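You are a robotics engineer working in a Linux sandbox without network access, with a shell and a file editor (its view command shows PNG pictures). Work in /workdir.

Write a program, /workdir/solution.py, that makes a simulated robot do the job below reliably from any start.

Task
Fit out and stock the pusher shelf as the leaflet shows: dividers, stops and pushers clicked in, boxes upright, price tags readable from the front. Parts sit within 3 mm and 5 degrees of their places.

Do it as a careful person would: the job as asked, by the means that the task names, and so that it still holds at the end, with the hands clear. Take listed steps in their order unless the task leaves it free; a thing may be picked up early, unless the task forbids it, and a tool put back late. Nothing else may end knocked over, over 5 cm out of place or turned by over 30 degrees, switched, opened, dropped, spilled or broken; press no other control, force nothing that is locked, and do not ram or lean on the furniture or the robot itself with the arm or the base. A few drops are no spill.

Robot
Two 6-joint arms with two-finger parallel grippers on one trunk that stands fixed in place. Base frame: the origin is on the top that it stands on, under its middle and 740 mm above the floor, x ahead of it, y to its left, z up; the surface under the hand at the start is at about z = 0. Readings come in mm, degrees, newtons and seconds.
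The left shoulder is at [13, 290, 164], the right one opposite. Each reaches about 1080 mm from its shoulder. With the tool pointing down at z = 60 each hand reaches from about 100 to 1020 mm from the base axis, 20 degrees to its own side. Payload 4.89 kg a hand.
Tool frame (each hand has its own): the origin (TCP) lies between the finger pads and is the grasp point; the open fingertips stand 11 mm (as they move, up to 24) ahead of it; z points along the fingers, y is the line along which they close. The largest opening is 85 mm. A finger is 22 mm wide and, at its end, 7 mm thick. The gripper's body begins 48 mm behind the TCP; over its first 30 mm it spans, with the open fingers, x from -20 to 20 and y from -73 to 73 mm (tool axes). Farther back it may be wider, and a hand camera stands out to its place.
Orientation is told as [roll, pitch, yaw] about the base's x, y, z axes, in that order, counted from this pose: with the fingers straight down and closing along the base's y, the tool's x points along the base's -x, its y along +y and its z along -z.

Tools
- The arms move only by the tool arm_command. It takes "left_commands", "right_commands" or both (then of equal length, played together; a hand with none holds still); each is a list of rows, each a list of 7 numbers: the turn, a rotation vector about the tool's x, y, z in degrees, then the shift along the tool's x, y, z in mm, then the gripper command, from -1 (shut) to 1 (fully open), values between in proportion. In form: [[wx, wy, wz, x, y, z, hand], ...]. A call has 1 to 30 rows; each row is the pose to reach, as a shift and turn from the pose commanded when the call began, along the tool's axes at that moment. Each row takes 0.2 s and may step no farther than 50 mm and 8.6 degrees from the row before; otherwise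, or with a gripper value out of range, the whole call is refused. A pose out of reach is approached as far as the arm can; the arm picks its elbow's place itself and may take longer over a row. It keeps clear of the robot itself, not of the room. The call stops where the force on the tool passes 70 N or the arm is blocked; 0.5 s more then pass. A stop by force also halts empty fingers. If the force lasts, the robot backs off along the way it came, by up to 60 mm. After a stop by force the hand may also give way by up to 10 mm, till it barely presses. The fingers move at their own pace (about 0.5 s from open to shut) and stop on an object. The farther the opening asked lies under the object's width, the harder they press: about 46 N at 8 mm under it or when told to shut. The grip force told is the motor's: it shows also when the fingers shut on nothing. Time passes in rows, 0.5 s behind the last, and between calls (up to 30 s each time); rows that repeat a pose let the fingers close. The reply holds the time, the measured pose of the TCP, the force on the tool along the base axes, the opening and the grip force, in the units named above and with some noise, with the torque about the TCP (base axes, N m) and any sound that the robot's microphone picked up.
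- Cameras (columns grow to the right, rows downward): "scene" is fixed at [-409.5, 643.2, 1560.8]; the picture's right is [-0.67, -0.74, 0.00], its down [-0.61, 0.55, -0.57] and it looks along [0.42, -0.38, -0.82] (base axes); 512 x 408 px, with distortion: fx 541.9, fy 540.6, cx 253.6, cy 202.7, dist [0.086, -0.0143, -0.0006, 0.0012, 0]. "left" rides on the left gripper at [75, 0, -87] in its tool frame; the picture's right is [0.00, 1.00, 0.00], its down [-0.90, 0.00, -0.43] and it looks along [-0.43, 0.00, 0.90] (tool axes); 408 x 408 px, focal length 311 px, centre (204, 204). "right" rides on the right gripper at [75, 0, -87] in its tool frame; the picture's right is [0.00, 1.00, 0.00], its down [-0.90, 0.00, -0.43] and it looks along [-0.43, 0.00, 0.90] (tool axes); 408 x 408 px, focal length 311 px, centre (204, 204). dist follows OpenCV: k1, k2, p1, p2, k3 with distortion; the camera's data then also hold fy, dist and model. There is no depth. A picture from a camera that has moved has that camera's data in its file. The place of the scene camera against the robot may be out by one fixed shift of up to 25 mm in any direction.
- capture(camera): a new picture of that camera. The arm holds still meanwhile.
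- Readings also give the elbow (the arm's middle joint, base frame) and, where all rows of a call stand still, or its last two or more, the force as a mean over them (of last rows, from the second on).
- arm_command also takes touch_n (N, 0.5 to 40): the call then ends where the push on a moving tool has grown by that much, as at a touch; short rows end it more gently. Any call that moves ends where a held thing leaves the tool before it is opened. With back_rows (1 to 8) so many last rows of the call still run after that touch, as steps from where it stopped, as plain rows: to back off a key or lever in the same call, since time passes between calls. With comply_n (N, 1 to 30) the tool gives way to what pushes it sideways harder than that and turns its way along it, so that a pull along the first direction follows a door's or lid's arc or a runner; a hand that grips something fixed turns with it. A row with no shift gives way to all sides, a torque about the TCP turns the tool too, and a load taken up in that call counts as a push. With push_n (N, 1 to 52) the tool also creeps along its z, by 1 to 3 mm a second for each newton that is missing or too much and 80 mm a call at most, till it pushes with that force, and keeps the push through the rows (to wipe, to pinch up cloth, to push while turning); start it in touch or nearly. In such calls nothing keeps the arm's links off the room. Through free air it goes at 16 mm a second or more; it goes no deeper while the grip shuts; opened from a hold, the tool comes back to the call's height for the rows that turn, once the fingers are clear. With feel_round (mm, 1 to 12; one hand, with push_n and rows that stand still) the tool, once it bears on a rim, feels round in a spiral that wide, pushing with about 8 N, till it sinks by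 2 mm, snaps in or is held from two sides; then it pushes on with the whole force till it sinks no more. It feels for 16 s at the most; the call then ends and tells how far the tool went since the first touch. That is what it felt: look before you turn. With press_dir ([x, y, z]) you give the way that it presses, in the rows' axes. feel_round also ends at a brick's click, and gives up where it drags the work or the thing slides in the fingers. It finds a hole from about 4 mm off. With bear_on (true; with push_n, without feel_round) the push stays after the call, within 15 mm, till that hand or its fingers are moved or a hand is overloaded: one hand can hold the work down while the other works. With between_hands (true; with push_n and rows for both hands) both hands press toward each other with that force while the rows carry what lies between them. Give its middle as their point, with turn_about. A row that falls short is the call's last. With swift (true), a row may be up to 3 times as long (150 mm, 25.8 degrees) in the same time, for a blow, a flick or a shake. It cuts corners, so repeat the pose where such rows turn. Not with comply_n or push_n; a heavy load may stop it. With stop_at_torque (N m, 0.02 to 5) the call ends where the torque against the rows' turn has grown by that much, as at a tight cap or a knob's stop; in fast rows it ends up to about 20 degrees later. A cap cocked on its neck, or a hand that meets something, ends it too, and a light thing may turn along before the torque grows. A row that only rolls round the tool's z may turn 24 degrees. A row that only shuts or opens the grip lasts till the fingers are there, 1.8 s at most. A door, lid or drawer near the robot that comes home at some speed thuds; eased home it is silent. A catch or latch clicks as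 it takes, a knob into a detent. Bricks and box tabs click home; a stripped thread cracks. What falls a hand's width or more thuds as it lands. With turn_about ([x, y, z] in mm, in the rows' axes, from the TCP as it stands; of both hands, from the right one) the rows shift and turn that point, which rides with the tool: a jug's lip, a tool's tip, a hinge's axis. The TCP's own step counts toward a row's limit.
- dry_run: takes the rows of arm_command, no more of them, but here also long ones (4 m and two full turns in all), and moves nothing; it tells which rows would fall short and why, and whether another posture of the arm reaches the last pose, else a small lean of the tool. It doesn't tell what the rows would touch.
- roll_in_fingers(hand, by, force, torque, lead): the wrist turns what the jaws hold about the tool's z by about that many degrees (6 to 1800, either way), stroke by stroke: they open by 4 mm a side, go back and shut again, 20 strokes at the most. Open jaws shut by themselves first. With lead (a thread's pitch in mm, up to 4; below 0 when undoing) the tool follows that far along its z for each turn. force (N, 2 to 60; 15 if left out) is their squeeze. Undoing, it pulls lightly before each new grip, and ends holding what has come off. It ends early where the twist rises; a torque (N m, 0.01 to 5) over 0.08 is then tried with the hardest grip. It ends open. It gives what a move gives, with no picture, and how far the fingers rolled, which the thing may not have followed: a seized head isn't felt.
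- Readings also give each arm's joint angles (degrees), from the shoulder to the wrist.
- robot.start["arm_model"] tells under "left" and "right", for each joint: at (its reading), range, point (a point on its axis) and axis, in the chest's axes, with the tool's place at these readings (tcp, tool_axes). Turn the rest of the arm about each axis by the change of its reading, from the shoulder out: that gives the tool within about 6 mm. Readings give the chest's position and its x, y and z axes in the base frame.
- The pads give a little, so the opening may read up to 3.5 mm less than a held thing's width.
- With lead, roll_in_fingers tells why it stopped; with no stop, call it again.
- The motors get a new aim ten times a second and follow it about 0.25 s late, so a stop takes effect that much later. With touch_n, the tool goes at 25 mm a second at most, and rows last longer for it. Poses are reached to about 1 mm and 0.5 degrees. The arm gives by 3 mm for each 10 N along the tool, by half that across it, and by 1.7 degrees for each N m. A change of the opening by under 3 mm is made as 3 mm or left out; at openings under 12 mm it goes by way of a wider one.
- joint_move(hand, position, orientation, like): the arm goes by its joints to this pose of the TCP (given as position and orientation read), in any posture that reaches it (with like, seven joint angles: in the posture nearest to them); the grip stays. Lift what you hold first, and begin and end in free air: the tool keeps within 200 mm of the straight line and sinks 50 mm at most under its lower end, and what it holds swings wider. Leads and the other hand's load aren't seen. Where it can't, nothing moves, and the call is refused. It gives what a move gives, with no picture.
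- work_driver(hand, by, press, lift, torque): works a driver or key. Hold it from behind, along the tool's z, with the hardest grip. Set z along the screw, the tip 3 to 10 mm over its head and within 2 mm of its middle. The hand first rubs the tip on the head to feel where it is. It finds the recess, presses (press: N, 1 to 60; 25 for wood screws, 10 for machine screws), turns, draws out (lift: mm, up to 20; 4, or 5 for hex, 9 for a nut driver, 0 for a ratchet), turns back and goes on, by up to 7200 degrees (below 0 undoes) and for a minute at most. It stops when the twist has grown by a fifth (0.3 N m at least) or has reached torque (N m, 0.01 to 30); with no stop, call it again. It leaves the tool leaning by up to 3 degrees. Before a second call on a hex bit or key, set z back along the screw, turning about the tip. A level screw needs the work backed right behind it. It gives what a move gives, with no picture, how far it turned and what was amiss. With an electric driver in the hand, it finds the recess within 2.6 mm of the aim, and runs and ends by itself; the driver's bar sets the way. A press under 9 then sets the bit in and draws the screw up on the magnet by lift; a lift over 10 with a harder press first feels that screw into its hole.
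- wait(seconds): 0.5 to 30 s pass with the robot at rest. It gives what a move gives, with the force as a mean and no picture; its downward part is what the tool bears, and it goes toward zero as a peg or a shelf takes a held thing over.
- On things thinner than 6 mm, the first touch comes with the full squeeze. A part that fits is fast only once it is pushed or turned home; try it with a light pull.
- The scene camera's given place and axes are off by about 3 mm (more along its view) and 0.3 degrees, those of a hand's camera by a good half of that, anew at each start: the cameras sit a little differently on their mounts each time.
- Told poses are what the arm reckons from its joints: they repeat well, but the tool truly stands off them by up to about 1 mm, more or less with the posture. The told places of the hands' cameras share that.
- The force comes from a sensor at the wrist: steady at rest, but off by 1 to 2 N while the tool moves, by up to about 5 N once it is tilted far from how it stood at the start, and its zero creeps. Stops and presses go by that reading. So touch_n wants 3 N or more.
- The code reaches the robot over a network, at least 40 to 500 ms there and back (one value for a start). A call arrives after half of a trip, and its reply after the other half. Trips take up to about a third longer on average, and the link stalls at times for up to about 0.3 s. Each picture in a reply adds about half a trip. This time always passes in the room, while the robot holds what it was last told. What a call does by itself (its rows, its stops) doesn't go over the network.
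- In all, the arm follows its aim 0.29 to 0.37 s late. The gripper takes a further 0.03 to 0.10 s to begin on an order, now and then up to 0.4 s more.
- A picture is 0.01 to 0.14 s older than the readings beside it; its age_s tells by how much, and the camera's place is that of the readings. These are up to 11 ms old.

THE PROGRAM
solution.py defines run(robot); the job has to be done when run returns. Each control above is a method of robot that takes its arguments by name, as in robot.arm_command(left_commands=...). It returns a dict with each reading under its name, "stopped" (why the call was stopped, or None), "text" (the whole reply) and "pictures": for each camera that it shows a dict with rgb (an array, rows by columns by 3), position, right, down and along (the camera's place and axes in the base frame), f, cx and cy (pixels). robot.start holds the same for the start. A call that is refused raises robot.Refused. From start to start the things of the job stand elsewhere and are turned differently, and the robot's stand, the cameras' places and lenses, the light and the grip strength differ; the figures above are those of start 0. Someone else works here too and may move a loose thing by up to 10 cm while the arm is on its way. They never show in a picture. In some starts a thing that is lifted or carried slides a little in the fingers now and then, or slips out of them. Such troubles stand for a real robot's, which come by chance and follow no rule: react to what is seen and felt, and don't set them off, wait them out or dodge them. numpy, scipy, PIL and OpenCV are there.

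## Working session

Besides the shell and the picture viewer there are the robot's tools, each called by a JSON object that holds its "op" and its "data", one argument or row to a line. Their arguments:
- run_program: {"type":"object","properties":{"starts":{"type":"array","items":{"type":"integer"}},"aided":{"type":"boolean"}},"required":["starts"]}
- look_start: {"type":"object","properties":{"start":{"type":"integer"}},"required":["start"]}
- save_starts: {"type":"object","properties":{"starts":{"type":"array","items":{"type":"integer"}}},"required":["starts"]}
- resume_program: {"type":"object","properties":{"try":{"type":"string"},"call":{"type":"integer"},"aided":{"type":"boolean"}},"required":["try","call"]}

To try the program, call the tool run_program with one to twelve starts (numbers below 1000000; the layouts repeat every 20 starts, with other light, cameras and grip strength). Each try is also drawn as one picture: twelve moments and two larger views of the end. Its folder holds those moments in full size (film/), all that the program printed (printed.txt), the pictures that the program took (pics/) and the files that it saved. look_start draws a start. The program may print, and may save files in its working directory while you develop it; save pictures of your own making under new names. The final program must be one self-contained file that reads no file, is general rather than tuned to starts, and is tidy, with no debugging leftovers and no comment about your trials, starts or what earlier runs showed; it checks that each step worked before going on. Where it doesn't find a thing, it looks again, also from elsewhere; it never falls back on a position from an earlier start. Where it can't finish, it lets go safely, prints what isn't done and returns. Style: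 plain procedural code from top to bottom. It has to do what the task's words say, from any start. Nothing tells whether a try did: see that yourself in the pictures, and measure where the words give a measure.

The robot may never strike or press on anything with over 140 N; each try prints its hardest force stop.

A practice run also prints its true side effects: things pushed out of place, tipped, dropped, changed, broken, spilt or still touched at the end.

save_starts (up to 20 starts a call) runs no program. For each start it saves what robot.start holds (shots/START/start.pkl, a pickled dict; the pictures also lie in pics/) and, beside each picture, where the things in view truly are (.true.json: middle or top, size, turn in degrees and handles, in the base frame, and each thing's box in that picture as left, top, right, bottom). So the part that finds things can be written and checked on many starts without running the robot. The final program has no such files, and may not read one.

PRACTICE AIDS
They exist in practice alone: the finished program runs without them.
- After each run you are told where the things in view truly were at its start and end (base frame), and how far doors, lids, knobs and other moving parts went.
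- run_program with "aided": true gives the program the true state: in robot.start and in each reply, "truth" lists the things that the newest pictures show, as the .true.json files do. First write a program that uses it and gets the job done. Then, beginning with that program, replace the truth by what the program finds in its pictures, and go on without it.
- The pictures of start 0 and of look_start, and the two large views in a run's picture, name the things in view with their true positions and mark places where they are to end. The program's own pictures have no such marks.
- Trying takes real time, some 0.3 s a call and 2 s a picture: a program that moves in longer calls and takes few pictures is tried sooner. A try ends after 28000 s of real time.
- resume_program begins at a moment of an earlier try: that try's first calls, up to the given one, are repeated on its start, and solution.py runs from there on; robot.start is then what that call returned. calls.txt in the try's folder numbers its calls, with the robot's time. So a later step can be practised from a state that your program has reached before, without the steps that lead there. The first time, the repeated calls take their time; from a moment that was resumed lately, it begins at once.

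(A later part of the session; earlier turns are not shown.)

```bash
cd /workdir && cat src/g_job.py; cat dev/lib.py dev/x_log.py dev/t14.py dev/build.py dev/sh.py
```

```text
# ---------------------------------------------------------------- finding things

def table_stations(hand):
    stations = (((320, 300, 380), (190, 300, 0)), ((210, 100, 380), (160, 90, 0)), ((330, 0, 430), (330, 0, 0)),
                ((420, 230, 400), (400, 230, 0)), ((440, 450, 400), (420, 450, 0)), ((340, 520, 380), (210, 500, 0)))
    return [(np.multiply(place, (1, SIDE[hand], 1)), np.multiply(target, (1, SIDE[hand], 1)), 0) for place, target in stations]


def stations_round(target, headings, height, aside):
    return [(target + apply(frame(turn=(0, 0, heading)), (-aside, 0, height)), target, heading) for heading in headings]


def survey():
    """Find the shelf, the leaflet and the loose parts, and settle how each camera sits on its hand."""
    views = []
    for hand in HANDS:
        if not travel(hand, camera_over(*table_stations(hand)[0])):
            raise Stuck(f"the {hand} camera can't be brought over the table")
        views.append(look(hand))
        learn_table_colour(hand, views[-1:])
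        read_colours(views[-1])
        search(views[-1:], [entry for entry in STOCK if entry[0] == "box"])
    for hand in HANDS:
        views += look_from(hand, table_stations(hand)[1:])
        learn_table_colour(hand, [view for view in views if view["hand"] == hand])
    for view in views:
        read_colours(view)
    for again in (False, True):
        if again:
            views += look_from("right", stations_round(np.array([350, 0, 0]), (-70, 0, 70), 450, 60))
        shelf = find_footprint(views, (114, 126), SHELF_TOP, (180, -250), (460, 250))
        leaflet = find_footprint(views, (97, 210), 0, (450, -320), (750, 320))
        if shelf is not None and leaflet is not None:
            break
    else:
        raise Stuck("the shelf and the leaflet weren't both found")
    world["leaflet"], world["shelf"] = leaflet, {hand: shelf for hand in HANDS}
    learn_table_outline(views)
    for hand in HANDS[::-1]:
        for height, aside in ((250, 100), (300, 50)):
            views += look_from(hand, stations_round(shelf[:3, 3], SIDE[hand] * np.array([-85, 0, 85, 170]), height, aside))
            world["shelf"][hand], share = fit_shelf(hand, [view for view in views if view["hand"] == hand], shelf)
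            if share > 0.55:
                break
        else:
            raise Stuck(f"the shelf's pockets don't show clearly to the {hand} camera")
    del world["fixtures"]
    for place in ((-290, -110, 300), (-240, -150, 260), (-330, -40, 340)):
        seen = look_from("left", [(apply(leaflet, place), apply(leaflet, (-75, -110, 50)), 0)])
        world["lanes"] = seen and read_lane_colours(seen[0])
        if world["lanes"]:
            break
    else:
        raise Stuck("the order of the goods can't be read from the leaflet")
    world["things"] = []
    update(views)
    find_lost(views=views)


def all_found():
    return not any(missing(kind, colour) for kind, colour, _ in STOCK)


def update(views):
    """Bring the list of loose things in line with new pictures. Tells where things have gone from."""
    left_from = []
    for thing in [thing for thing in world["things"] if not thing["placed"]]:
        seeing = [view for view in views if shows(view, thing)]
        if seeing and agreement(thing, seeing)[1] > 0.17:
            moved = fit(thing, seeing)
            if convincing(moved, seeing) or agreement(thing, seeing)[1] > 0.3:
                left_from.append(middle_of(thing))
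                forget(thing)
                world["things"] += [moved] * convincing(moved, seeing)
    known = len(world["things"])
    search(views)
    for thing in world["things"][known:]:
        orient(thing, views)
    return left_from


def forget(thing):
    world["things"] = [other for other in world["things"] if other is not thing]


def find_lost(near=None, views=()):
    """Look for missing things: round the place where they were last, then over the whole table from new sides."""
    views = list(views)
    rounds = [(hand, table_stations(hand)) for hand in HANDS if not views or near is not None]
    rounds += [(hand, stations_round(np.array([x, SIDE[hand] * y, 0]), (-60, 60), 380, 70))
               for y, x in itertools.product((380, 130), (430, 220)) for hand in HANDS]
    if near is not None:
        hand = HANDS[int(near[1] < 0)] if abs(near[1]) > 200 else world["active"]
        centre = np.array([max(near[0], 160), near[1], 0])
        rounds.sort(key=lambda entry: entry[0] != hand)
        rounds.insert(0, (hand, stations_round(centre, (-60, 0, 60), 350, 0) + stations_round(centre, (-150, 150), 340, 100)))
    for hand, stations in rounds:
        if all_found():
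            return
        if hand not in world["held"]:
            views += look_from(hand, stations)
            update(views)


# ---------------------------------------------------------------- taking and setting down

def name_of(thing):
    return f"{COLOUR_NAMES[thing['colour']]} {thing['kind']}"


def squeeze_of(grasp):
    """Cartons are held just under their width, all else with the full force."""
    return max(0, grasp["width"] - (2.5 if grasp["kind"] == "box" else 10))


def holds(hand, grasp):
    opening = world["reply"][hand + "_opening"]
    return world["reply"][hand + "_finger_force"] > 6 and max(1, grasp["width"] - 4) < opening < grasp["width"] + 2.5


def track(thing, views):
    """Fit the thing that is about to be taken. False if it or another one is no longer where it was."""
    before = thing["pose"]
    gone = update(views[-1:])
    if not gone and any(shows(view, thing) for view in views):
        fitted = fit(thing, views, reaches=(8, 5, 3, 2))
        if convincing(fitted, views[-1:]):
            thing.update(fitted)
            orient(thing, views)
        elif shows(views[-1], thing):
            gone = [middle_of(thing)]
            forget(thing)
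    if gone and not all_found():
        rise(views[-1]["hand"])
        find_lost(gone[0], views[-1:])
    distance, angle = gap(before, thing["pose"])
    return not gone and distance < 4 and angle < 5


def take(plan):
    """Go to the thing, look at it from high and from low, and lift it. True if it is in the hand."""
    hand, thing, grasp = plan["hand"], plan["thing"], plan["grasp"]
    planned = thing["pose"] @ grasp["grip"]
    way, maps = legs(planned, plan["way"], 10), relief()
    low = next((k for k in range(3, len(way)) if margin_of(hand_points(way[k], OPEN), maps) >= 8
                and body_room(hand, way[k], OPEN, maps) >= 27), len(way) - 1)
    views = [look(hand)]
    if not track(thing, views):
        return False
    if drive(hand, [*way[low + 1::4][::-1], way[low]]):
        views.append(look(hand))
        if track(thing, views) and close_on(plan, [planned] + way[:low + 1]):
            return lift(hand, plan["way"])
    rise(hand)
    return False


def close_on(plan, way):
    """Feel down the way, shifted to where the thing was last seen, and shut the fingers on it."""
    hand, thing, grasp = plan["hand"], plan["thing"], plan["grasp"]
    way = [thing["pose"] @ grasp["grip"] @ inv(way[0]) @ pose for pose in way[::-1]]
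    set_opening(hand, plan["opening"])
    drive(hand, way[:1])
    drive(hand, way[1:], touch_n=7)
    if gap(tool_of(hand), way[-1])[0] < 3:
        reached = tool_of(hand)
        set_opening(hand, squeeze_of(grasp))
        if holds(hand, grasp):
            off = inv(way[-1]) @ reached
            grip = grasp["grip"] @ frame(off[:3, 3] * (1, 0, 1), turn_of(off) * (0, 1, 0))
            world["held"][hand] = {**grasp, "grip": grip, "colour": thing["colour"]}
            forget(thing)
            return True
        set_opening(hand, plan["opening"])
    drive(hand, way[::-3] + way[:1])
    return False


def lift(hand, way):
    drive(hand, [raised(world["aim"][hand], 16)], 8) and drive(hand, way, 30)
    return still_held(hand)


def still_held(hand):
    """Whether the hand still has its part. If not, the part is looked for."""
    if holds(hand, world["held"][hand]):
        return True
    print(f"The {name_of(world['held'].pop(hand))} slipped out of the {hand} hand.")
    near = tool_of(hand)[:3, 3]
    rise(hand)
    find_lost(near)
    return False


def check_grip(hand):
    """Measure in the hand's own picture how the part has slid between the pads."""
    held, view = world["held"][hand], look(hand)
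    tool = view["told"] @ inv(CAMERA_MOUNT)
    seen = fit({**held, "pose": tool @ inv(held["grip"])}, [view], (0, 2, 4), (12, 8, 5, 3, 2), tool)
    return seen


def bring_over(hand, goal):
    """Carry the held part over its goal. Gives the way up from there, or None."""
    held, maps = world["held"][hand], relief()
    tool = goal @ held["grip"]
    way = way_out(hand, tool, release_opening(held), maps, apply(inv(held["grip"]), PARTS[held["kind"]]["probes"]))
    return way if way and travel(hand, way[-1], [*way[-2::-1], tool], maps) else None


def lower(hand, goal, way):
    """Lower the held part till it bears. Tells how far above its goal it has stopped."""
    held, maps = world["held"][hand], relief()
    tool = goal @ held["grip"]
    free = next((height for height in range(16, 130, 8) if margin_of(load_points(hand, raised(tool, height)), maps) >= 8
                 and margin_of(hand_points(raised(tool, height), held["width"]), maps) >= 8), 130)
    if drive(hand, [*way[-2::-1], raised(tool, min(free, way[0][2, 3] - tool[2, 3]))], 35):
        drive(hand, [raised(tool, 9)], 10, touch_n=4) and drive(hand, [raised(tool, -1.5)], 2.5, touch_n=4)
    return tool_of(hand)[2, 3] - tool[2, 3]


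def heard_click():
    return bool(world["reply"].get("heard"))


def click_in(hand, goal):
    """Push the held part home, feeling round for the pocket if it stands on the rim."""
    seat = (goal @ world["held"][hand]["grip"])[2, 3]
    down = [float(value) for value in -world["aim"][hand][2, :3]]
    if not heard_click() and tool_of(hand)[2, 3] > seat + POCKET_DEPTH - 1:
        command(hand, [world["aim"][hand]] * 10, push_n=48, feel_round=4, press_dir=down)
    if not heard_click():
        command(hand, [world["aim"][hand]] * 10, push_n=48, press_dir=down)
    return heard_click()


def let_go(hand, pose, placed, way):
    held = world["held"].pop(hand)
    thing = {"kind": held["kind"], "colour": held["colour"], "pose": pose, "placed": placed}
    world["things"].append(thing)
    set_opening(hand, release_opening(held))
    shift = tool_of(hand)[:3, 3] - (pose @ held["grip"])[:3, 3]
    drive(hand, [frame(shift * (1, 1, 0)) @ pose for pose in way], 30)
    return thing


def put_on_table(hand, goal=None):
    """Set the held part down on a free spot, upright if the grip allows."""
    held = world["held"][hand]
    thing = {**held, "pose": tool_of(hand) @ inv(held["grip"])}
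    rests = [rest @ turn for rest in PARTS[held["kind"]]["rests"] for turn in PARTS[held["kind"]]["alike"]]
    goals = None
    for _ in range(5):
        if goal is None:
            goals = goals or table_goals(thing, hand, [(6 * (1 - rest[2, 2]), rest) for rest in rests])
            goal = best_goal(hand, held, goals, relief())[1]
            goals = [entry for entry in goals if entry[1] is not goal]
        way = None if goal is None else bring_over(hand, goal)
        if not still_held(hand):
            return
        if way:
            lower(hand, goal, way)
            let_go(hand, goal, False, way)
            return
        goal = None
    raise Stuck(f"there is no spot for the {name_of(held)}")


def put_in_shelf(hand, place):
    """Bring the held part to its place in the shelf. True if it is in."""
    held = world["held"][hand]
    goals = sorted(shelf_goals(held["kind"], [place], hand), key=lambda goal: best_goal(hand, held, [goal], relief())[0]
                   + gap(tool_of(hand), goal[1] @ held["grip"])[1] / 400)
    goal = goals[0][1]
    check_grip(hand)
    way = bring_over(hand, goal)
    if not still_held(hand):
        return False
    if way:
        check_grip(hand)
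        above = lower(hand, goal, way)
        if above < 2.5 if held["kind"] == "box" else above < POCKET_DEPTH + 3 and click_in(hand, goal):
            thing = let_go(hand, goal, True, way)
            return confirm(hand, thing)
        drive(hand, way, 30)
    if still_held(hand):
        put_on_table(hand)
    return False


def confirm(hand, thing):
    set_opening(hand, OPEN)
    view = look(hand)
    seen = fit(thing, [view], reaches=(6, 4, 3, 2))
    return True


def hand_over(giver, goal):
    """Pass a divider that was taken by its foot to the other hand, which takes it by its blade."""
    taker, held = other_of(giver), world["held"][giver]
    if not travel(giver, goal @ held["grip"]) or not still_held(giver):
        return False
    pose = tool_of(giver) @ inv(held["grip"])
    world["opening"][taker] = 24
    for roll in (0, 180):
        grip = frame((-np.sign(held["grip"][0, 3]) * 8, 0, 50), (0, 0, roll)) @ TOOL_DOWN
        tool = pose @ grip
        if arm_joints(taker, tool) is not None and travel(taker, tool @ frame((0, 0, -90)), [tool]):
            break
    else:
        return False
    look(taker)
    drive(taker, [tool @ frame((0, 0, -45))]) and drive(taker, [tool], 10, touch_n=6)
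    grasp = {**held, "grip": inv(pose) @ tool_of(taker), "width": 3}
    set_opening(taker, 0)
    leaving = giver if holds(taker, grasp) else taker
    set_opening(leaving, 22)
    if leaving == giver:
        world["held"] = {taker: {**grasp, "grip": grip}}
    drive(leaving, [world["aim"][leaving] @ frame((0, 0, -90))], 25)
    park(leaving)
    return leaving == giver


# ---------------------------------------------------------------- the job

def start_on(plans):
    """Bring a hand over the thing for the first of the plans that the arm can follow. Gives that plan."""
    for plan in plans[:6]:
        hand, way = plan["hand"], plan["way"]
        park(other_of(hand))
        world["opening"][hand], world["active"] = OPEN, hand
        if travel(hand, way[-1], [*way[-2::-1], plan["thing"]["pose"] @ plan["grasp"]["grip"]]):
            return plan
    return None


def fill(kind, colour, place):
    """Get one part of this kind and colour to this place in the shelf."""
    for _ in range(12):
        loose = [thing for thing in world["things"] if (thing["kind"], thing["colour"], thing["placed"]) == (kind, colour, False)]
        if not loose:
            find_lost()
            continue
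        upright = [thing for thing in loose if thing["pose"][2, 2] > 0.9]
        plans = [plan for thing in upright for plan in plans_for(thing, lambda hand: shelf_goals(kind, [place], hand))]
        plan = start_on(sorted(plans, key=lambda plan: plan["cost"]))
        if plan:
            if take(plan) and put_in_shelf(plan["hand"], place):
                return
            continue
        if kind == "divider" and not upright:
            plan = start_on(sorted((plan for thing in loose for plan in plans_for(thing, handover_goals)), key=lambda plan: plan["cost"]))
            if plan and take(plan):
                hand = plan["hand"]
                if hand_over(hand, plan["goal"]):
                    if put_in_shelf(other_of(hand), place):
                        return
                elif hand in world["held"]:
                    put_on_table(hand)
            if plan:
                continue
        plan = start_on(sorted((plan for thing in loose for plan in staging_plans(thing)), key=lambda plan: plan["cost"]))
        if plan is None:
            break
        if take(plan):
            put_on_table(plan["hand"], plan["goal"])
    raise Stuck(f"no {COLOUR_NAMES[colour]} {kind} could be brought to its place")


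def steps():
    """The leaflet's steps in their order: kind, colour and place in the shelf."""
    goods = list(zip(world["lanes"], LANES))
    return ([("divider", WHITE, (26, wall, -POCKET_DEPTH)) for wall in LANE_WALLS[::-1]]
            + [("tag", colour, (-91, lane, -POCKET_DEPTH)) for colour, lane in goods]
            + [("stop", ORANGE, (-46, lane, -POCKET_DEPTH)) for lane in LANES]
            + [("box", colour, (row, lane, 0)) for row in (-27, 6) for colour, lane in goods]
            + [("pusher", BLACK, (47, lane, -POCKET_DEPTH)) for lane in LANES])


def begin(robot):
    world.clear()
    world.update({"robot": robot, "reply": robot.start, "aim": {hand: tool_pose(robot.start, hand) for hand in HANDS},
                  "opening": dict.fromkeys(HANDS, OPEN), "mount": dict.fromkeys(HANDS, np.eye(4)), "table colour": {},
                  "shelf": dict.fromkeys(HANDS, NOWHERE), "leaflet": NOWHERE, "things": [], "held": {}, "active": "left"})
    for hand in HANDS:
        drive(hand, [raised(tool_of(hand), max(0, 340 - tool_of(hand)[2, 3]))])


def run(robot):
    begin(robot)
    try:
        survey()
        for step in steps():
            fill(*step)
    except Stuck as reason:
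        print("Not done:", reason)
    for hand in HANDS:
        park(hand)
import pickle,sys,glob,json,time,os
sys.path.insert(0,'/workdir')
for _f in sorted(glob.glob('/workdir/src/*.py')): exec(compile(open(_f).read(),_f,'exec'))
from montage import montage
PAL=np.array([(40,0,40),(90,130,90),(255,255,255),(0,0,0),(0,0,255),(0,160,255),(0,255,0),(255,80,0),(130,130,130)],'u1')
def draw(view,things,label=False,scale=1):
    im=PAL[view['label']] if label else ((view['rgb'][...,::-1]/255.)**.8*255).astype('u1')
    im=cv2.resize(im,None,fx=scale,fy=scale,interpolation=cv2.INTER_CUBIC if not label else 0)
    for t in things:
        sol=t.get('solids') or PARTS[t['kind']]['solids']
        for b in sol:
            px=(np.clip(project(view,apply(t['pose'],b['corners'])),-3000,3000)+.5)*scale-.5
            cv2.polylines(im,[cv2.convexHull(np.round(px*8).astype('i4'))],True,(255,0,255),1,cv2.LINE_AA,3)
    return im[::-1,::-1].copy()
def desc(t):
    m=middle_of(t); P=t['pose']
    return f"{COLOUR_NAMES[t['colour']]} {t['kind']} ({m[0]:.1f},{m[1]:.1f},{m[2]:.1f}) yaw {np.degrees(np.arctan2(P[1,0],P[0,0])) if abs(P[2,0])<.7 else np.degrees(np.arctan2(-P[0,1],P[1,1])):.1f} tilt {np.degrees(np.arccos(np.clip(P[2,2],-1,1))):.0f} n{t.get('matched')} s{t.get('support',0):.2f}"
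def reset():
    world.clear(); world.update({'mount':{h:np.eye(4) for h in HANDS},'table colour':{},'shelf':{},'things':[],'held':{}})
import pickle,time,traceback
_T0=time.time(); _N=[0]
def _desc(t):
    m=middle_of(t); P=t['pose']
    return f"{COLOUR_NAMES[t['colour']]} {t['kind']} ({m[0]:.1f},{m[1]:.1f},{m[2]:.1f}) yaw {np.degrees(np.arctan2(P[1,0],P[0,0])) if abs(P[2,0])<.7 else np.degrees(np.arctan2(-P[0,1],P[1,1])):.1f} tilt {np.degrees(np.arccos(np.clip(P[2,2],-1,1))):.0f} n{t.get('matched')} s{t.get('support',0):.2f}"
_LOG=open('log.txt','w')
def _log(*a): print(f"[{world['reply']['clock']:.0f}s c{_CALLS[0]}]",*a,flush=True,file=_LOG)
_CALLS=[0]
def _save(name,*extra):
    _N[0]+=1
    slim=lambda e:{k:v for k,v in e.items() if k not in('shades','label')} if isinstance(e,dict) else [slim(x) for x in e] if isinstance(e,list) else e
    pickle.dump(({k:v for k,v in world.items() if k not in('robot','fixtures')},*[slim(e) for e in extra]),open(f'{_N[0]:03d}_{name}.pkl','wb'))
    return _N[0]
class _Rob:
    def __init__(s,r): s.r=r; s.start=r.start; s.Refused=r.Refused; s.f=open('moves.txt','w')
    def __getattr__(s,n):
        def call(**k):
            r=getattr(s.r,n)(**k); _CALLS[0]+=1
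            if n=='arm_command':
                h='left' if 'left_commands' in k else 'right'
                print(_CALLS[0],r['clock'],h,len(k[h+'_commands']),np.round(k[h+'_commands'][-1],2).tolist(),{a:b for a,b in k.items() if 'commands' not in a},'->',r[h+'_position'],r[h+'_orientation'],'F',r[h+'_contact_force'],'T',r[h+'_wrist_torque'],'o',r[h+'_opening'],r[h+'_finger_force'],r.get('heard'),(r['stopped'] or '')[:200],file=s.f,flush=True)
                if r.get('heard'): print('      heard',r['heard'],file=_LOG)
                if r['stopped'] and 'changed by as much' not in r['stopped']: print('      stopped:',r['stopped'][:160],file=_LOG)
            else: print(_CALLS[0],n,r['text'][:200].replace('\n',' ') if n=='dry_run' else '',file=s.f,flush=True)
            return r
        return call
def _wrap(name,before=None,after=None):
    f=globals().get(name)
    if f is None: return
    def g(*a,**k):
        c=before(*a,**k) if before else None
        r=f(*a,**k)
        if after: after(r,*a,**k)
        return r
    globals()[name]=g
def _plan(p):
    g=p['grasp']; return f"{p['hand']} {_desc(p['thing'])} w{g['width']} open{p['opening']} tilt {tilt_of(p['thing']['pose']@g['grip']):.0f}->{tilt_of(p['goal']@g['grip']):.0f} tip{apply(g['grip'],(0,0,fingertip(g['width'])[1])).round(1)} way{len(p['way'])} cost {p['cost']:.1f}"
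def _rel(a,b):
    d=inv(a)@b; return f"{d[:3,3].round(1)} {turn_of(d).round(1)}"
_last=[None]
_wrap('look',after=lambda r,h:_last.__setitem__(0,r))
_wrap('survey',after=lambda r:(_log('survey',len(world['things']),world['lanes'],world['shelf']['left'][:3,3].round(1),world['shelf']['right'][:3,3].round(1)),_save('survey')))
_wrap('fill',before=lambda k,c,p:_log('FILL',k,COLOUR_NAMES[c],p,f'real {time.time()-_T0:.0f}'))
_wrap('take',before=lambda p:_log('  take',_plan(p)),after=lambda r,p:_log('  take ->',r,world['reply'][p['hand']+'_opening'],world['reply'][p['hand']+'_finger_force']))
_wrap('track',after=lambda r,t,v:_log('    track',r,_desc(t),*([] if r else [_save('track',t,v)])))
_wrap('find_lost',before=lambda *a,**k:all_found() or _log('    find_lost',[(k,c) for k,c,_ in STOCK if missing(k,c)]))
_wrap('check_grip',after=lambda r,h:_log('    grip',_rel(inv(world['held'][h]['grip']),inv(tool_of(h))@r['pose']),r['matched'],round(r['support'],2),_save('grip',h,_last[0])))
_wrap('lower',after=lambda r,h,g,w:_log('    lower',round(r,1),world['reply'][h+'_contact_force']))
_wrap('click_in',after=lambda r,h,g:_log('    click',r,_rel(g,tool_of(h)@inv(world['held'][h]['grip'])),world['reply'][h+'_contact_force']))
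_wrap('confirm',after=lambda r,h,t:(lambda s:_log('    confirm',r,_rel(t['pose'],s['pose']),s['matched'],round(s['support'],2),_save('confirm',h,_last[0],t)))(fit(t,[_last[0]],reaches=(6,4,3,2))))
_wrap('put_on_table',before=lambda h,g=None:_log('  put_on_table',None if g is None else g[:3,3].round()))
_wrap('hand_over',after=lambda r,*a:_log('  hand_over',r))
_run=run
def run(robot):
    try: _run(_Rob(robot))
    except Exception: print(traceback.format_exc()[-400:]); _log(traceback.format_exc()); _save('crash')
    _log('END',f'real {time.time()-_T0:.0f} cpu {time.process_time():.0f}')
exec(open('/workdir/dev/lib.py').read())
def pd(p):
    g=p['grasp']; return f"{p['hand'][0]} w{g['width']} o{p['opening']} tilt {tilt_of(p['thing']['pose']@g['grip']):.0f}->{tilt_of(p['goal']@g['grip']):.0f} tip{apply(g['grip'],(0,0,fingertip(g['width'])[1])).round().astype(int)} way{len(p['way'])} c{p['cost']:.1f}"
def loadL(s):
    W,V=pickle.load(open(f'data/L{s}.pkl','rb')); world.clear(); world.update(W); world['held']={}; return V
if sys.argv[0].endswith('t14.py'):
  for s in map(int,sys.argv[1:]):
    loadL(s); T0=time.time(); print('layout',s)
    for kind,colour,pl in steps():
        t0=time.time()
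        for n in range(4):
            c=[t for t in world['things'] if (t['kind'],t['colour'],t['placed'])==(kind,colour,False)]
            up=[t for t in c if t['pose'][2,2]>.9]
            ps=sorted([p for t in up for p in plans_for(t,lambda h:shelf_goals(kind,[pl],h))],key=lambda p:p['cost']); how='direct'
            if not ps and kind=='divider' and not up: ps=sorted([p for t in c for p in plans_for(t,handover_goals)],key=lambda p:p['cost']); how='handover'
            if not ps: ps=sorted([p for t in c for p in staging_plans(t)],key=lambda p:p['cost']); how='STAGE'
            t=ps[0]['thing'] if ps else c[0]
            if how!='direct' or ps[0]['cost']>6: print('  ',desc(t).split(' n')[0].ljust(54),how,pd(ps[0]) if ps else 'NONE',round(time.time()-t0,1),flush=True)
            if how=='STAGE' and ps: t['pose']=ps[0]['goal']
            else: break
        t['pose']=world['shelf']['left']@frame(pl); t['placed']=True
    print('   time',round(time.time()-T0))
import glob,sys
s=''.join(open(f).read() for f in sorted(glob.glob('/workdir/src/*.py')))
for f in sys.argv[1:]: s+='\n\n'+open('/workdir/dev/'+f).read()
open('/workdir/solution.py','w').write(s); compile(s,'solution.py','exec'); print(len(s.splitlines()),'lines')
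exec(open('/workdir/dev/lib.py').read())
def load(f):
    W,*e=pickle.load(open(f,'rb')); world.clear(); world.update(W)
    for x in e:
        for v in (x if isinstance(x,list) else [x]):
            if isinstance(v,dict) and 'rgb' in v: read_colours(v)
    return e
def things_of(e):
    h,v=e[:2]
    if len(e)>2: return [e[2]]
    return [{**world['held'][h],'pose':v['told']@inv(CAMERA_MOUNT)@inv(world['held'][h]['grip'])}]
if __name__=='__main__' and sys.argv[0].endswith('sh.py'):
    ims=[];ls=[]
    for n in sys.argv[2:]:
        d=sys.argv[1]
        if ':' in n: d,n=n.split(':')
        e=load(glob.glob(f'/workdir/runs/{d}/{int(n):03d}_*.pkl')[0])
        if isinstance(e[0],dict): v,T=e[1][-1],world['things']+[e[0]]
        else: v,T=e[1],things_of(e)
        ims.append(draw(v,[])); ls.append(draw(v,T,True))
    n=min(len(ims),4); out=[]
    for k in range(0,len(ims),n): out+=ims[k:k+n]+[ims[0]*0]*(n-len(ims[k:k+n]))+ls[k:k+n]+[ims[0]*0]*(n-len(ims[k:k+n]))
    montage(out,n,'/workdir/view/a.png')
```

View /workdir/view/leaf.png

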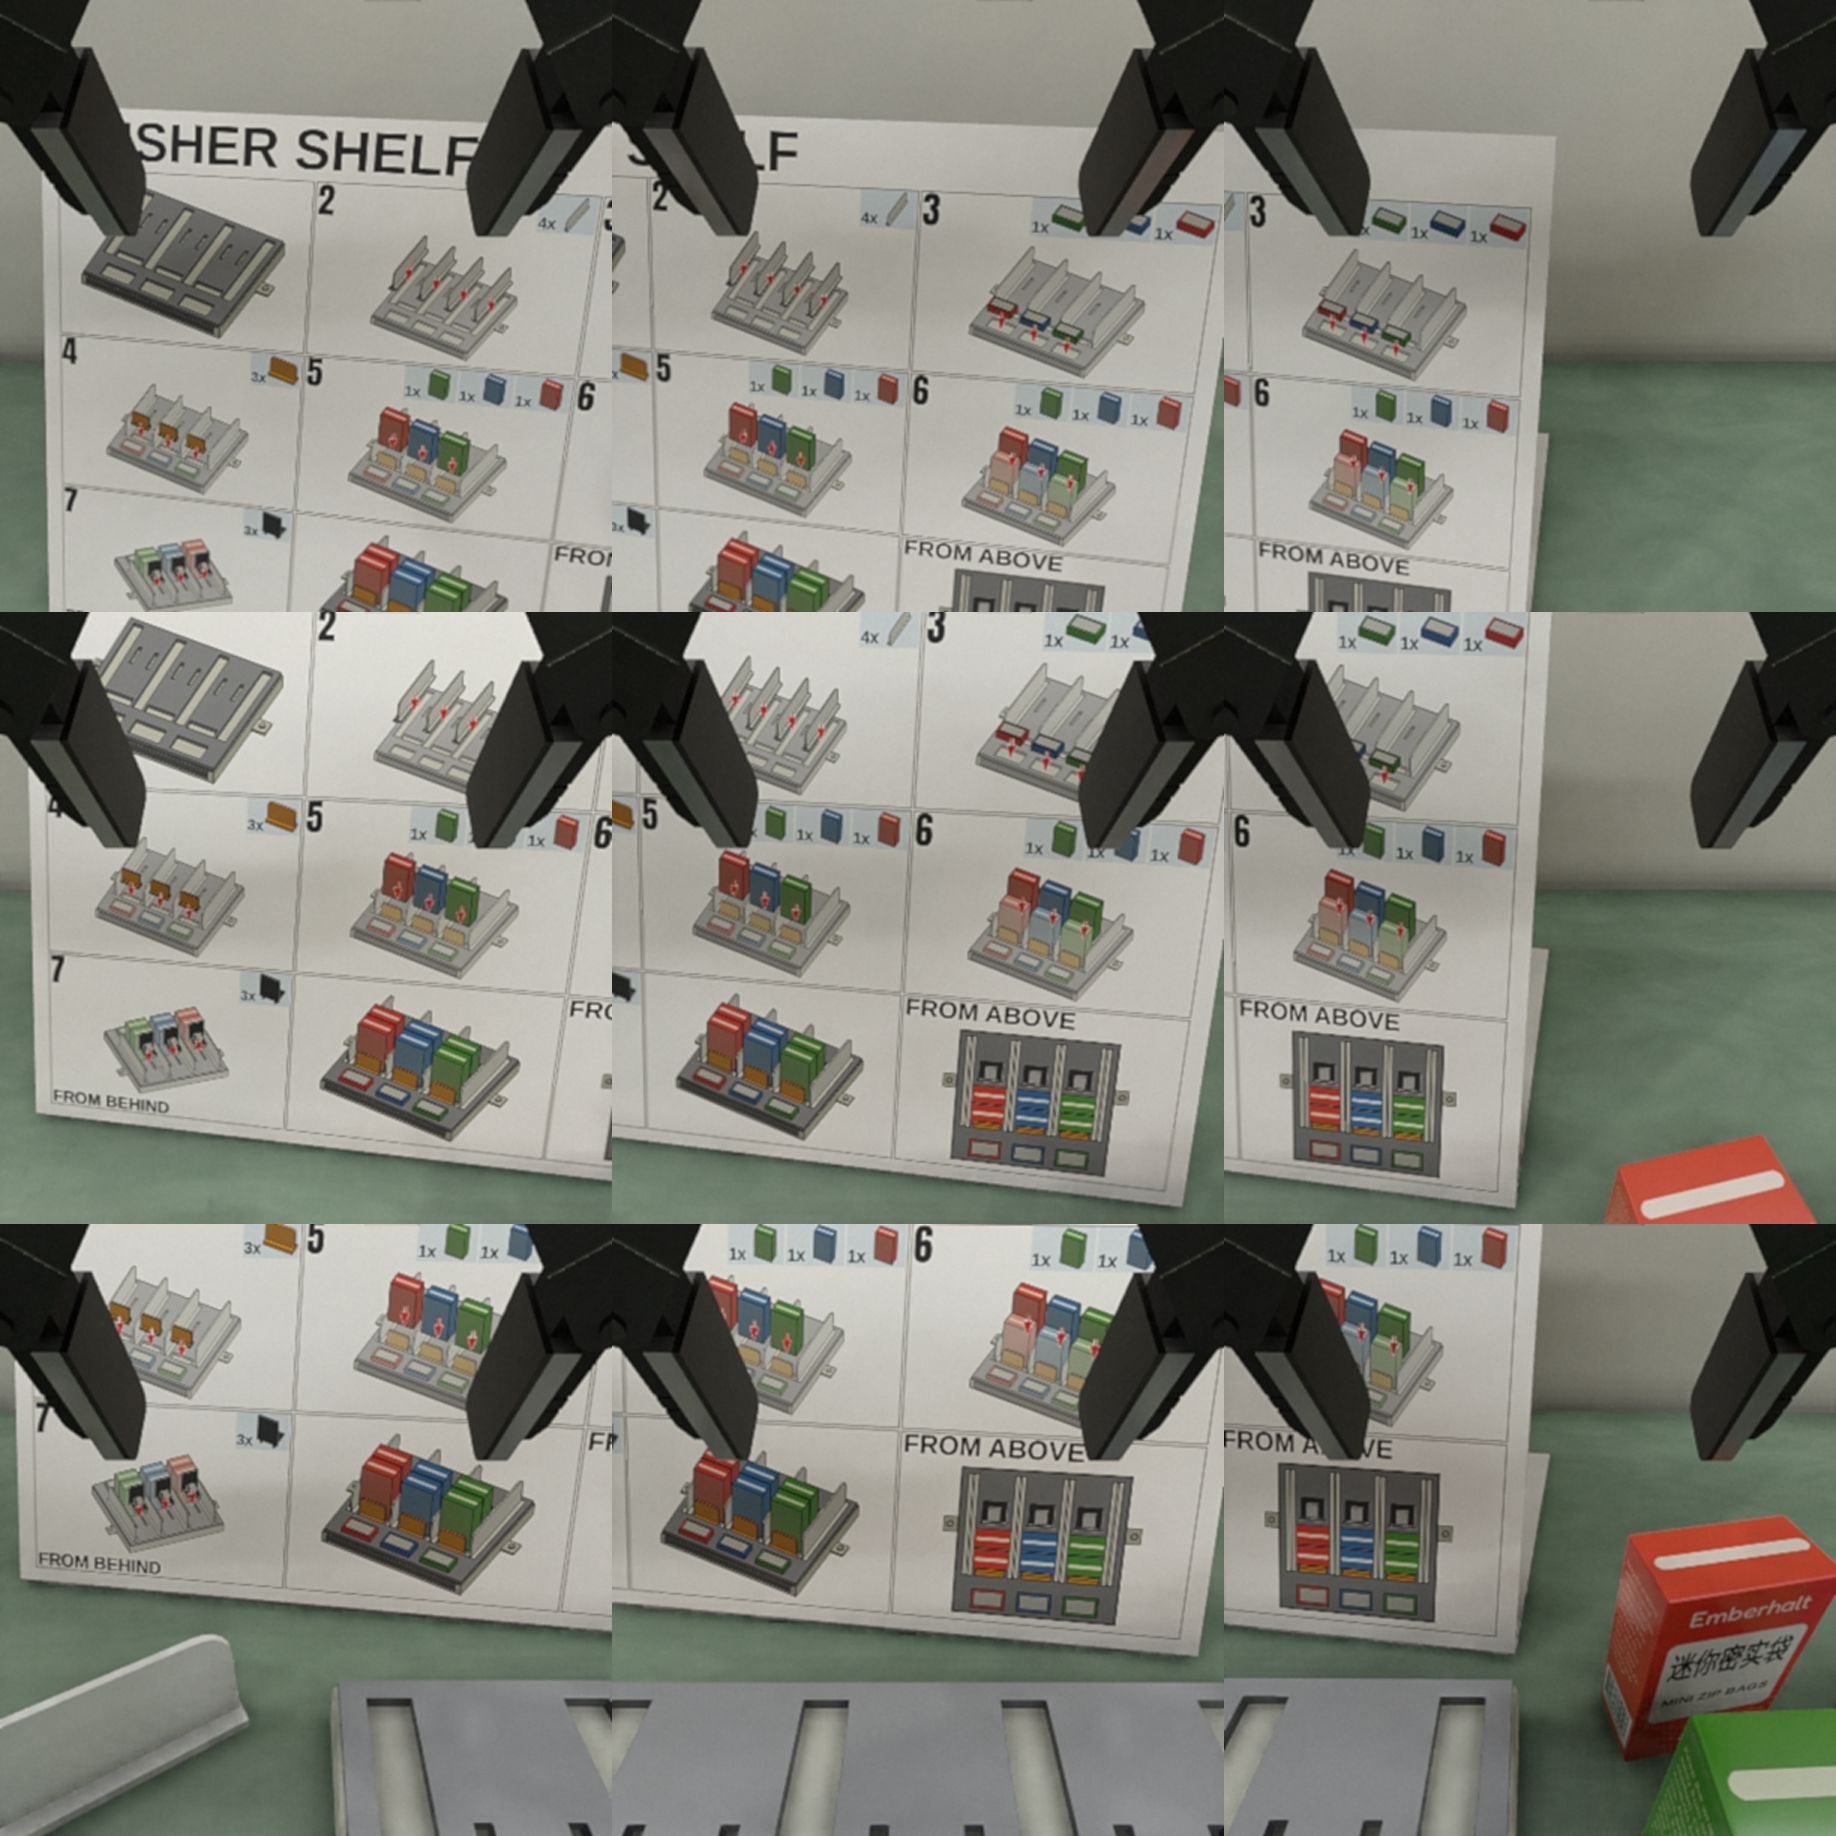

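View /workdir/start0/pics/000_scene.png

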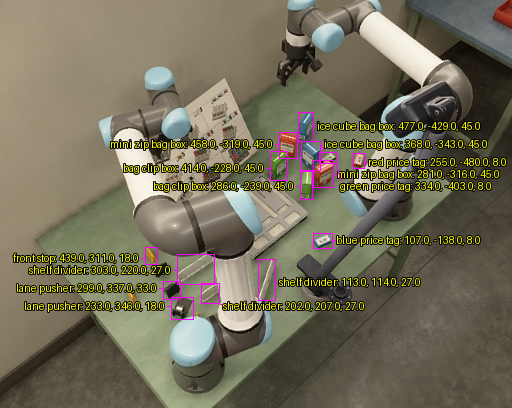

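```bash
cd /workdir && ls; ls runs runs/011* | head -80; ls shots | head -50; cat shots/0/pics/*scene*.true.json 2>/dev/null | head -c 3000
```

```text
data
dev
montage.py
pics
runs
shots
solution.py
src
start0
view
runs:
002_start1
003_start1
004_start1
005_start1
006_start1
007_start1
008_start0
008_start15
008_start16
008_start17
008_start19
008_start5
008_start7
008_start9
009_start1
010_start16
011_start1
011_start2
012_start20
012_start21
012_start22
012_start23
012_start24
012_start25
012_start26
012_start27
012_start28
012_start29
013_start30
013_start31
013_start32
013_start33
013_start34
013_start35
013_start36
013_start37
013_start38
013_start39
013_start42

runs/011_start1:
001_survey.pkl
002_grip.pkl
003_grip.pkl
004_confirm.pkl
005_grip.pkl
006_grip.pkl
007_confirm.pkl
008_grip.pkl
009_grip.pkl
010_grip.pkl
011_grip.pkl
012_confirm.pkl
013_grip.pkl
014_grip.pkl
015_confirm.pkl
calls.txt
film
film.png
moves.txt
pics
printed.txt
solution.py

runs/011_start2:
001_survey.pkl
002_grip.pkl
003_grip.pkl
004_grip.pkl
005_confirm.pkl
006_grip.pkl
007_grip.pkl
008_confirm.pkl
009_grip.pkl
010_grip.pkl
011_grip.pkl
012_confirm.pkl
013_grip.pkl
014_grip.pkl
0
1
10
11
12
13
14
15
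16
17
18
19
2
3
4
5
6
7
8
9
{"time_s": 0.0, "things": [{"name": "mini zip bag box", "centre": [281.0, -316.0, 45.0], "size": [56.0, 30.0, 90.0], "yaw": -99.0, "tilt": 0, "foot_top_z": [0.0, 90.0], "box": [313, 160, 333, 187]}, {"name": "mini zip bag box", "centre": [458.0, -319.0, 45.0], "size": [56.0, 30.0, 90.0], "yaw": -152.0, "tilt": 0, "foot_top_z": [0.0, 90.0], "box": [279, 132, 297, 158]}, {"name": "red price tag", "centre": [255.0, -480.0, 8.0], "size": [52.0, 30.0, 16.0], "yaw": -62.0, "tilt": 0, "foot_top_z": [0.0, 16.0], "box": [353, 153, 364, 168]}, {"name": "ice cube bag box", "centre": [368.0, -343.0, 45.0], "size": [56.0, 30.0, 90.0], "yaw": 179.0, "tilt": 0, "foot_top_z": [0.0, 90.0], "box": [301, 141, 320, 170]}, {"name": "ice cube bag box", "centre": [477.0, -429.0, 45.0], "size": [56.0, 30.0, 90.0], "yaw": -71.0, "tilt": 0, "foot_top_z": [0.0, 90.0], "box": [298, 112, 313, 141]}, {"name": "blue price tag", "centre": [107.0, -138.0, 8.0], "size": [52.0, 30.0, 16.0], "yaw": -106.0, "tilt": 0, "foot_top_z": [0.0, 16.0], "box": [313, 233, 332, 248]}, {"name": "bag clip box", "centre": [286.0, -239.0, 45.0], "size": [56.0, 30.0, 90.0], "yaw": -49.0, "tilt": 0, "foot_top_z": [0.0, 90.0], "box": [300, 171, 312, 199]}, {"name": "bag clip box", "centre": [414.0, -228.0, 45.0], "size": [56.0, 30.0, 90.0], "yaw": -86.0, "tilt": 0, "foot_top_z": [0.0, 90.0], "box": [270, 151, 287, 180]}, {"name": "green price tag", "centre": [334.0, -403.0, 8.0], "size": [52.0, 30.0, 16.0], "yaw": -93.0, "tilt": 0, "foot_top_z": [0.0, 16.0], "box": [319, 152, 336, 163]}, {"name": "shelf divider", "centre": [113.0, 114.0, 27.0], "size": [16.0, 160.0, 54.0], "yaw": 31.0, "tilt": 0, "foot_top_z": [0.0, 54.0], "box": [258, 259, 275, 300]}, {"name": "shelf divider", "centre": [202.0, 207.0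, 27.0], "size": [16.0, 160.0, 54.0], "yaw": -5.0, "tilt": 0, "foot_top_z": [0.0, 54.0], "box": [201, 283, 219, 303]}, {"name": "shelf divider", "centre": [303.0, 220.0, 27.0], "size": [16.0, 160.0, 54.0], "yaw": -4.0, "tilt": 0, "foot_top_z": [0.0, 54.0], "box": [177, 254, 214, 284]}, {"name": "shelf divider", "centre": [420.0, 188.0, 27.0], "size": [16.0, 160.0, 54.0], "yaw": -14.0, "tilt": 0, "foot_top_z": [0.0, 54.0]}, {"name": "lane pusher", "centre": [233.0, 346.0, 18.0], "size": [44.0, 36.0, 66.0], "yaw": 29.0, "tilt": 90, "foot_top_z": [0.0, 36.0], "box": [171, 297, 193, 319]}, {"name": "front stop", "centre": [439.0, 311.0, 18.0], "size": [46.0, 16.0, 36.0], "yaw": -6.0, "tilt": 0, "foot_top_z": [0.0, 36.0], "box": [145, 247, 157, 264]}, {"name": "lane pusher", "centre": [299.0, 337.0, 33.0], "size": [44.0, 36.0, 66.0], "yaw": -90.0, "tilt": 0, "foot_top_z": [0.0, 66.0], "box": [163, 281, 180, 299]}]}
```

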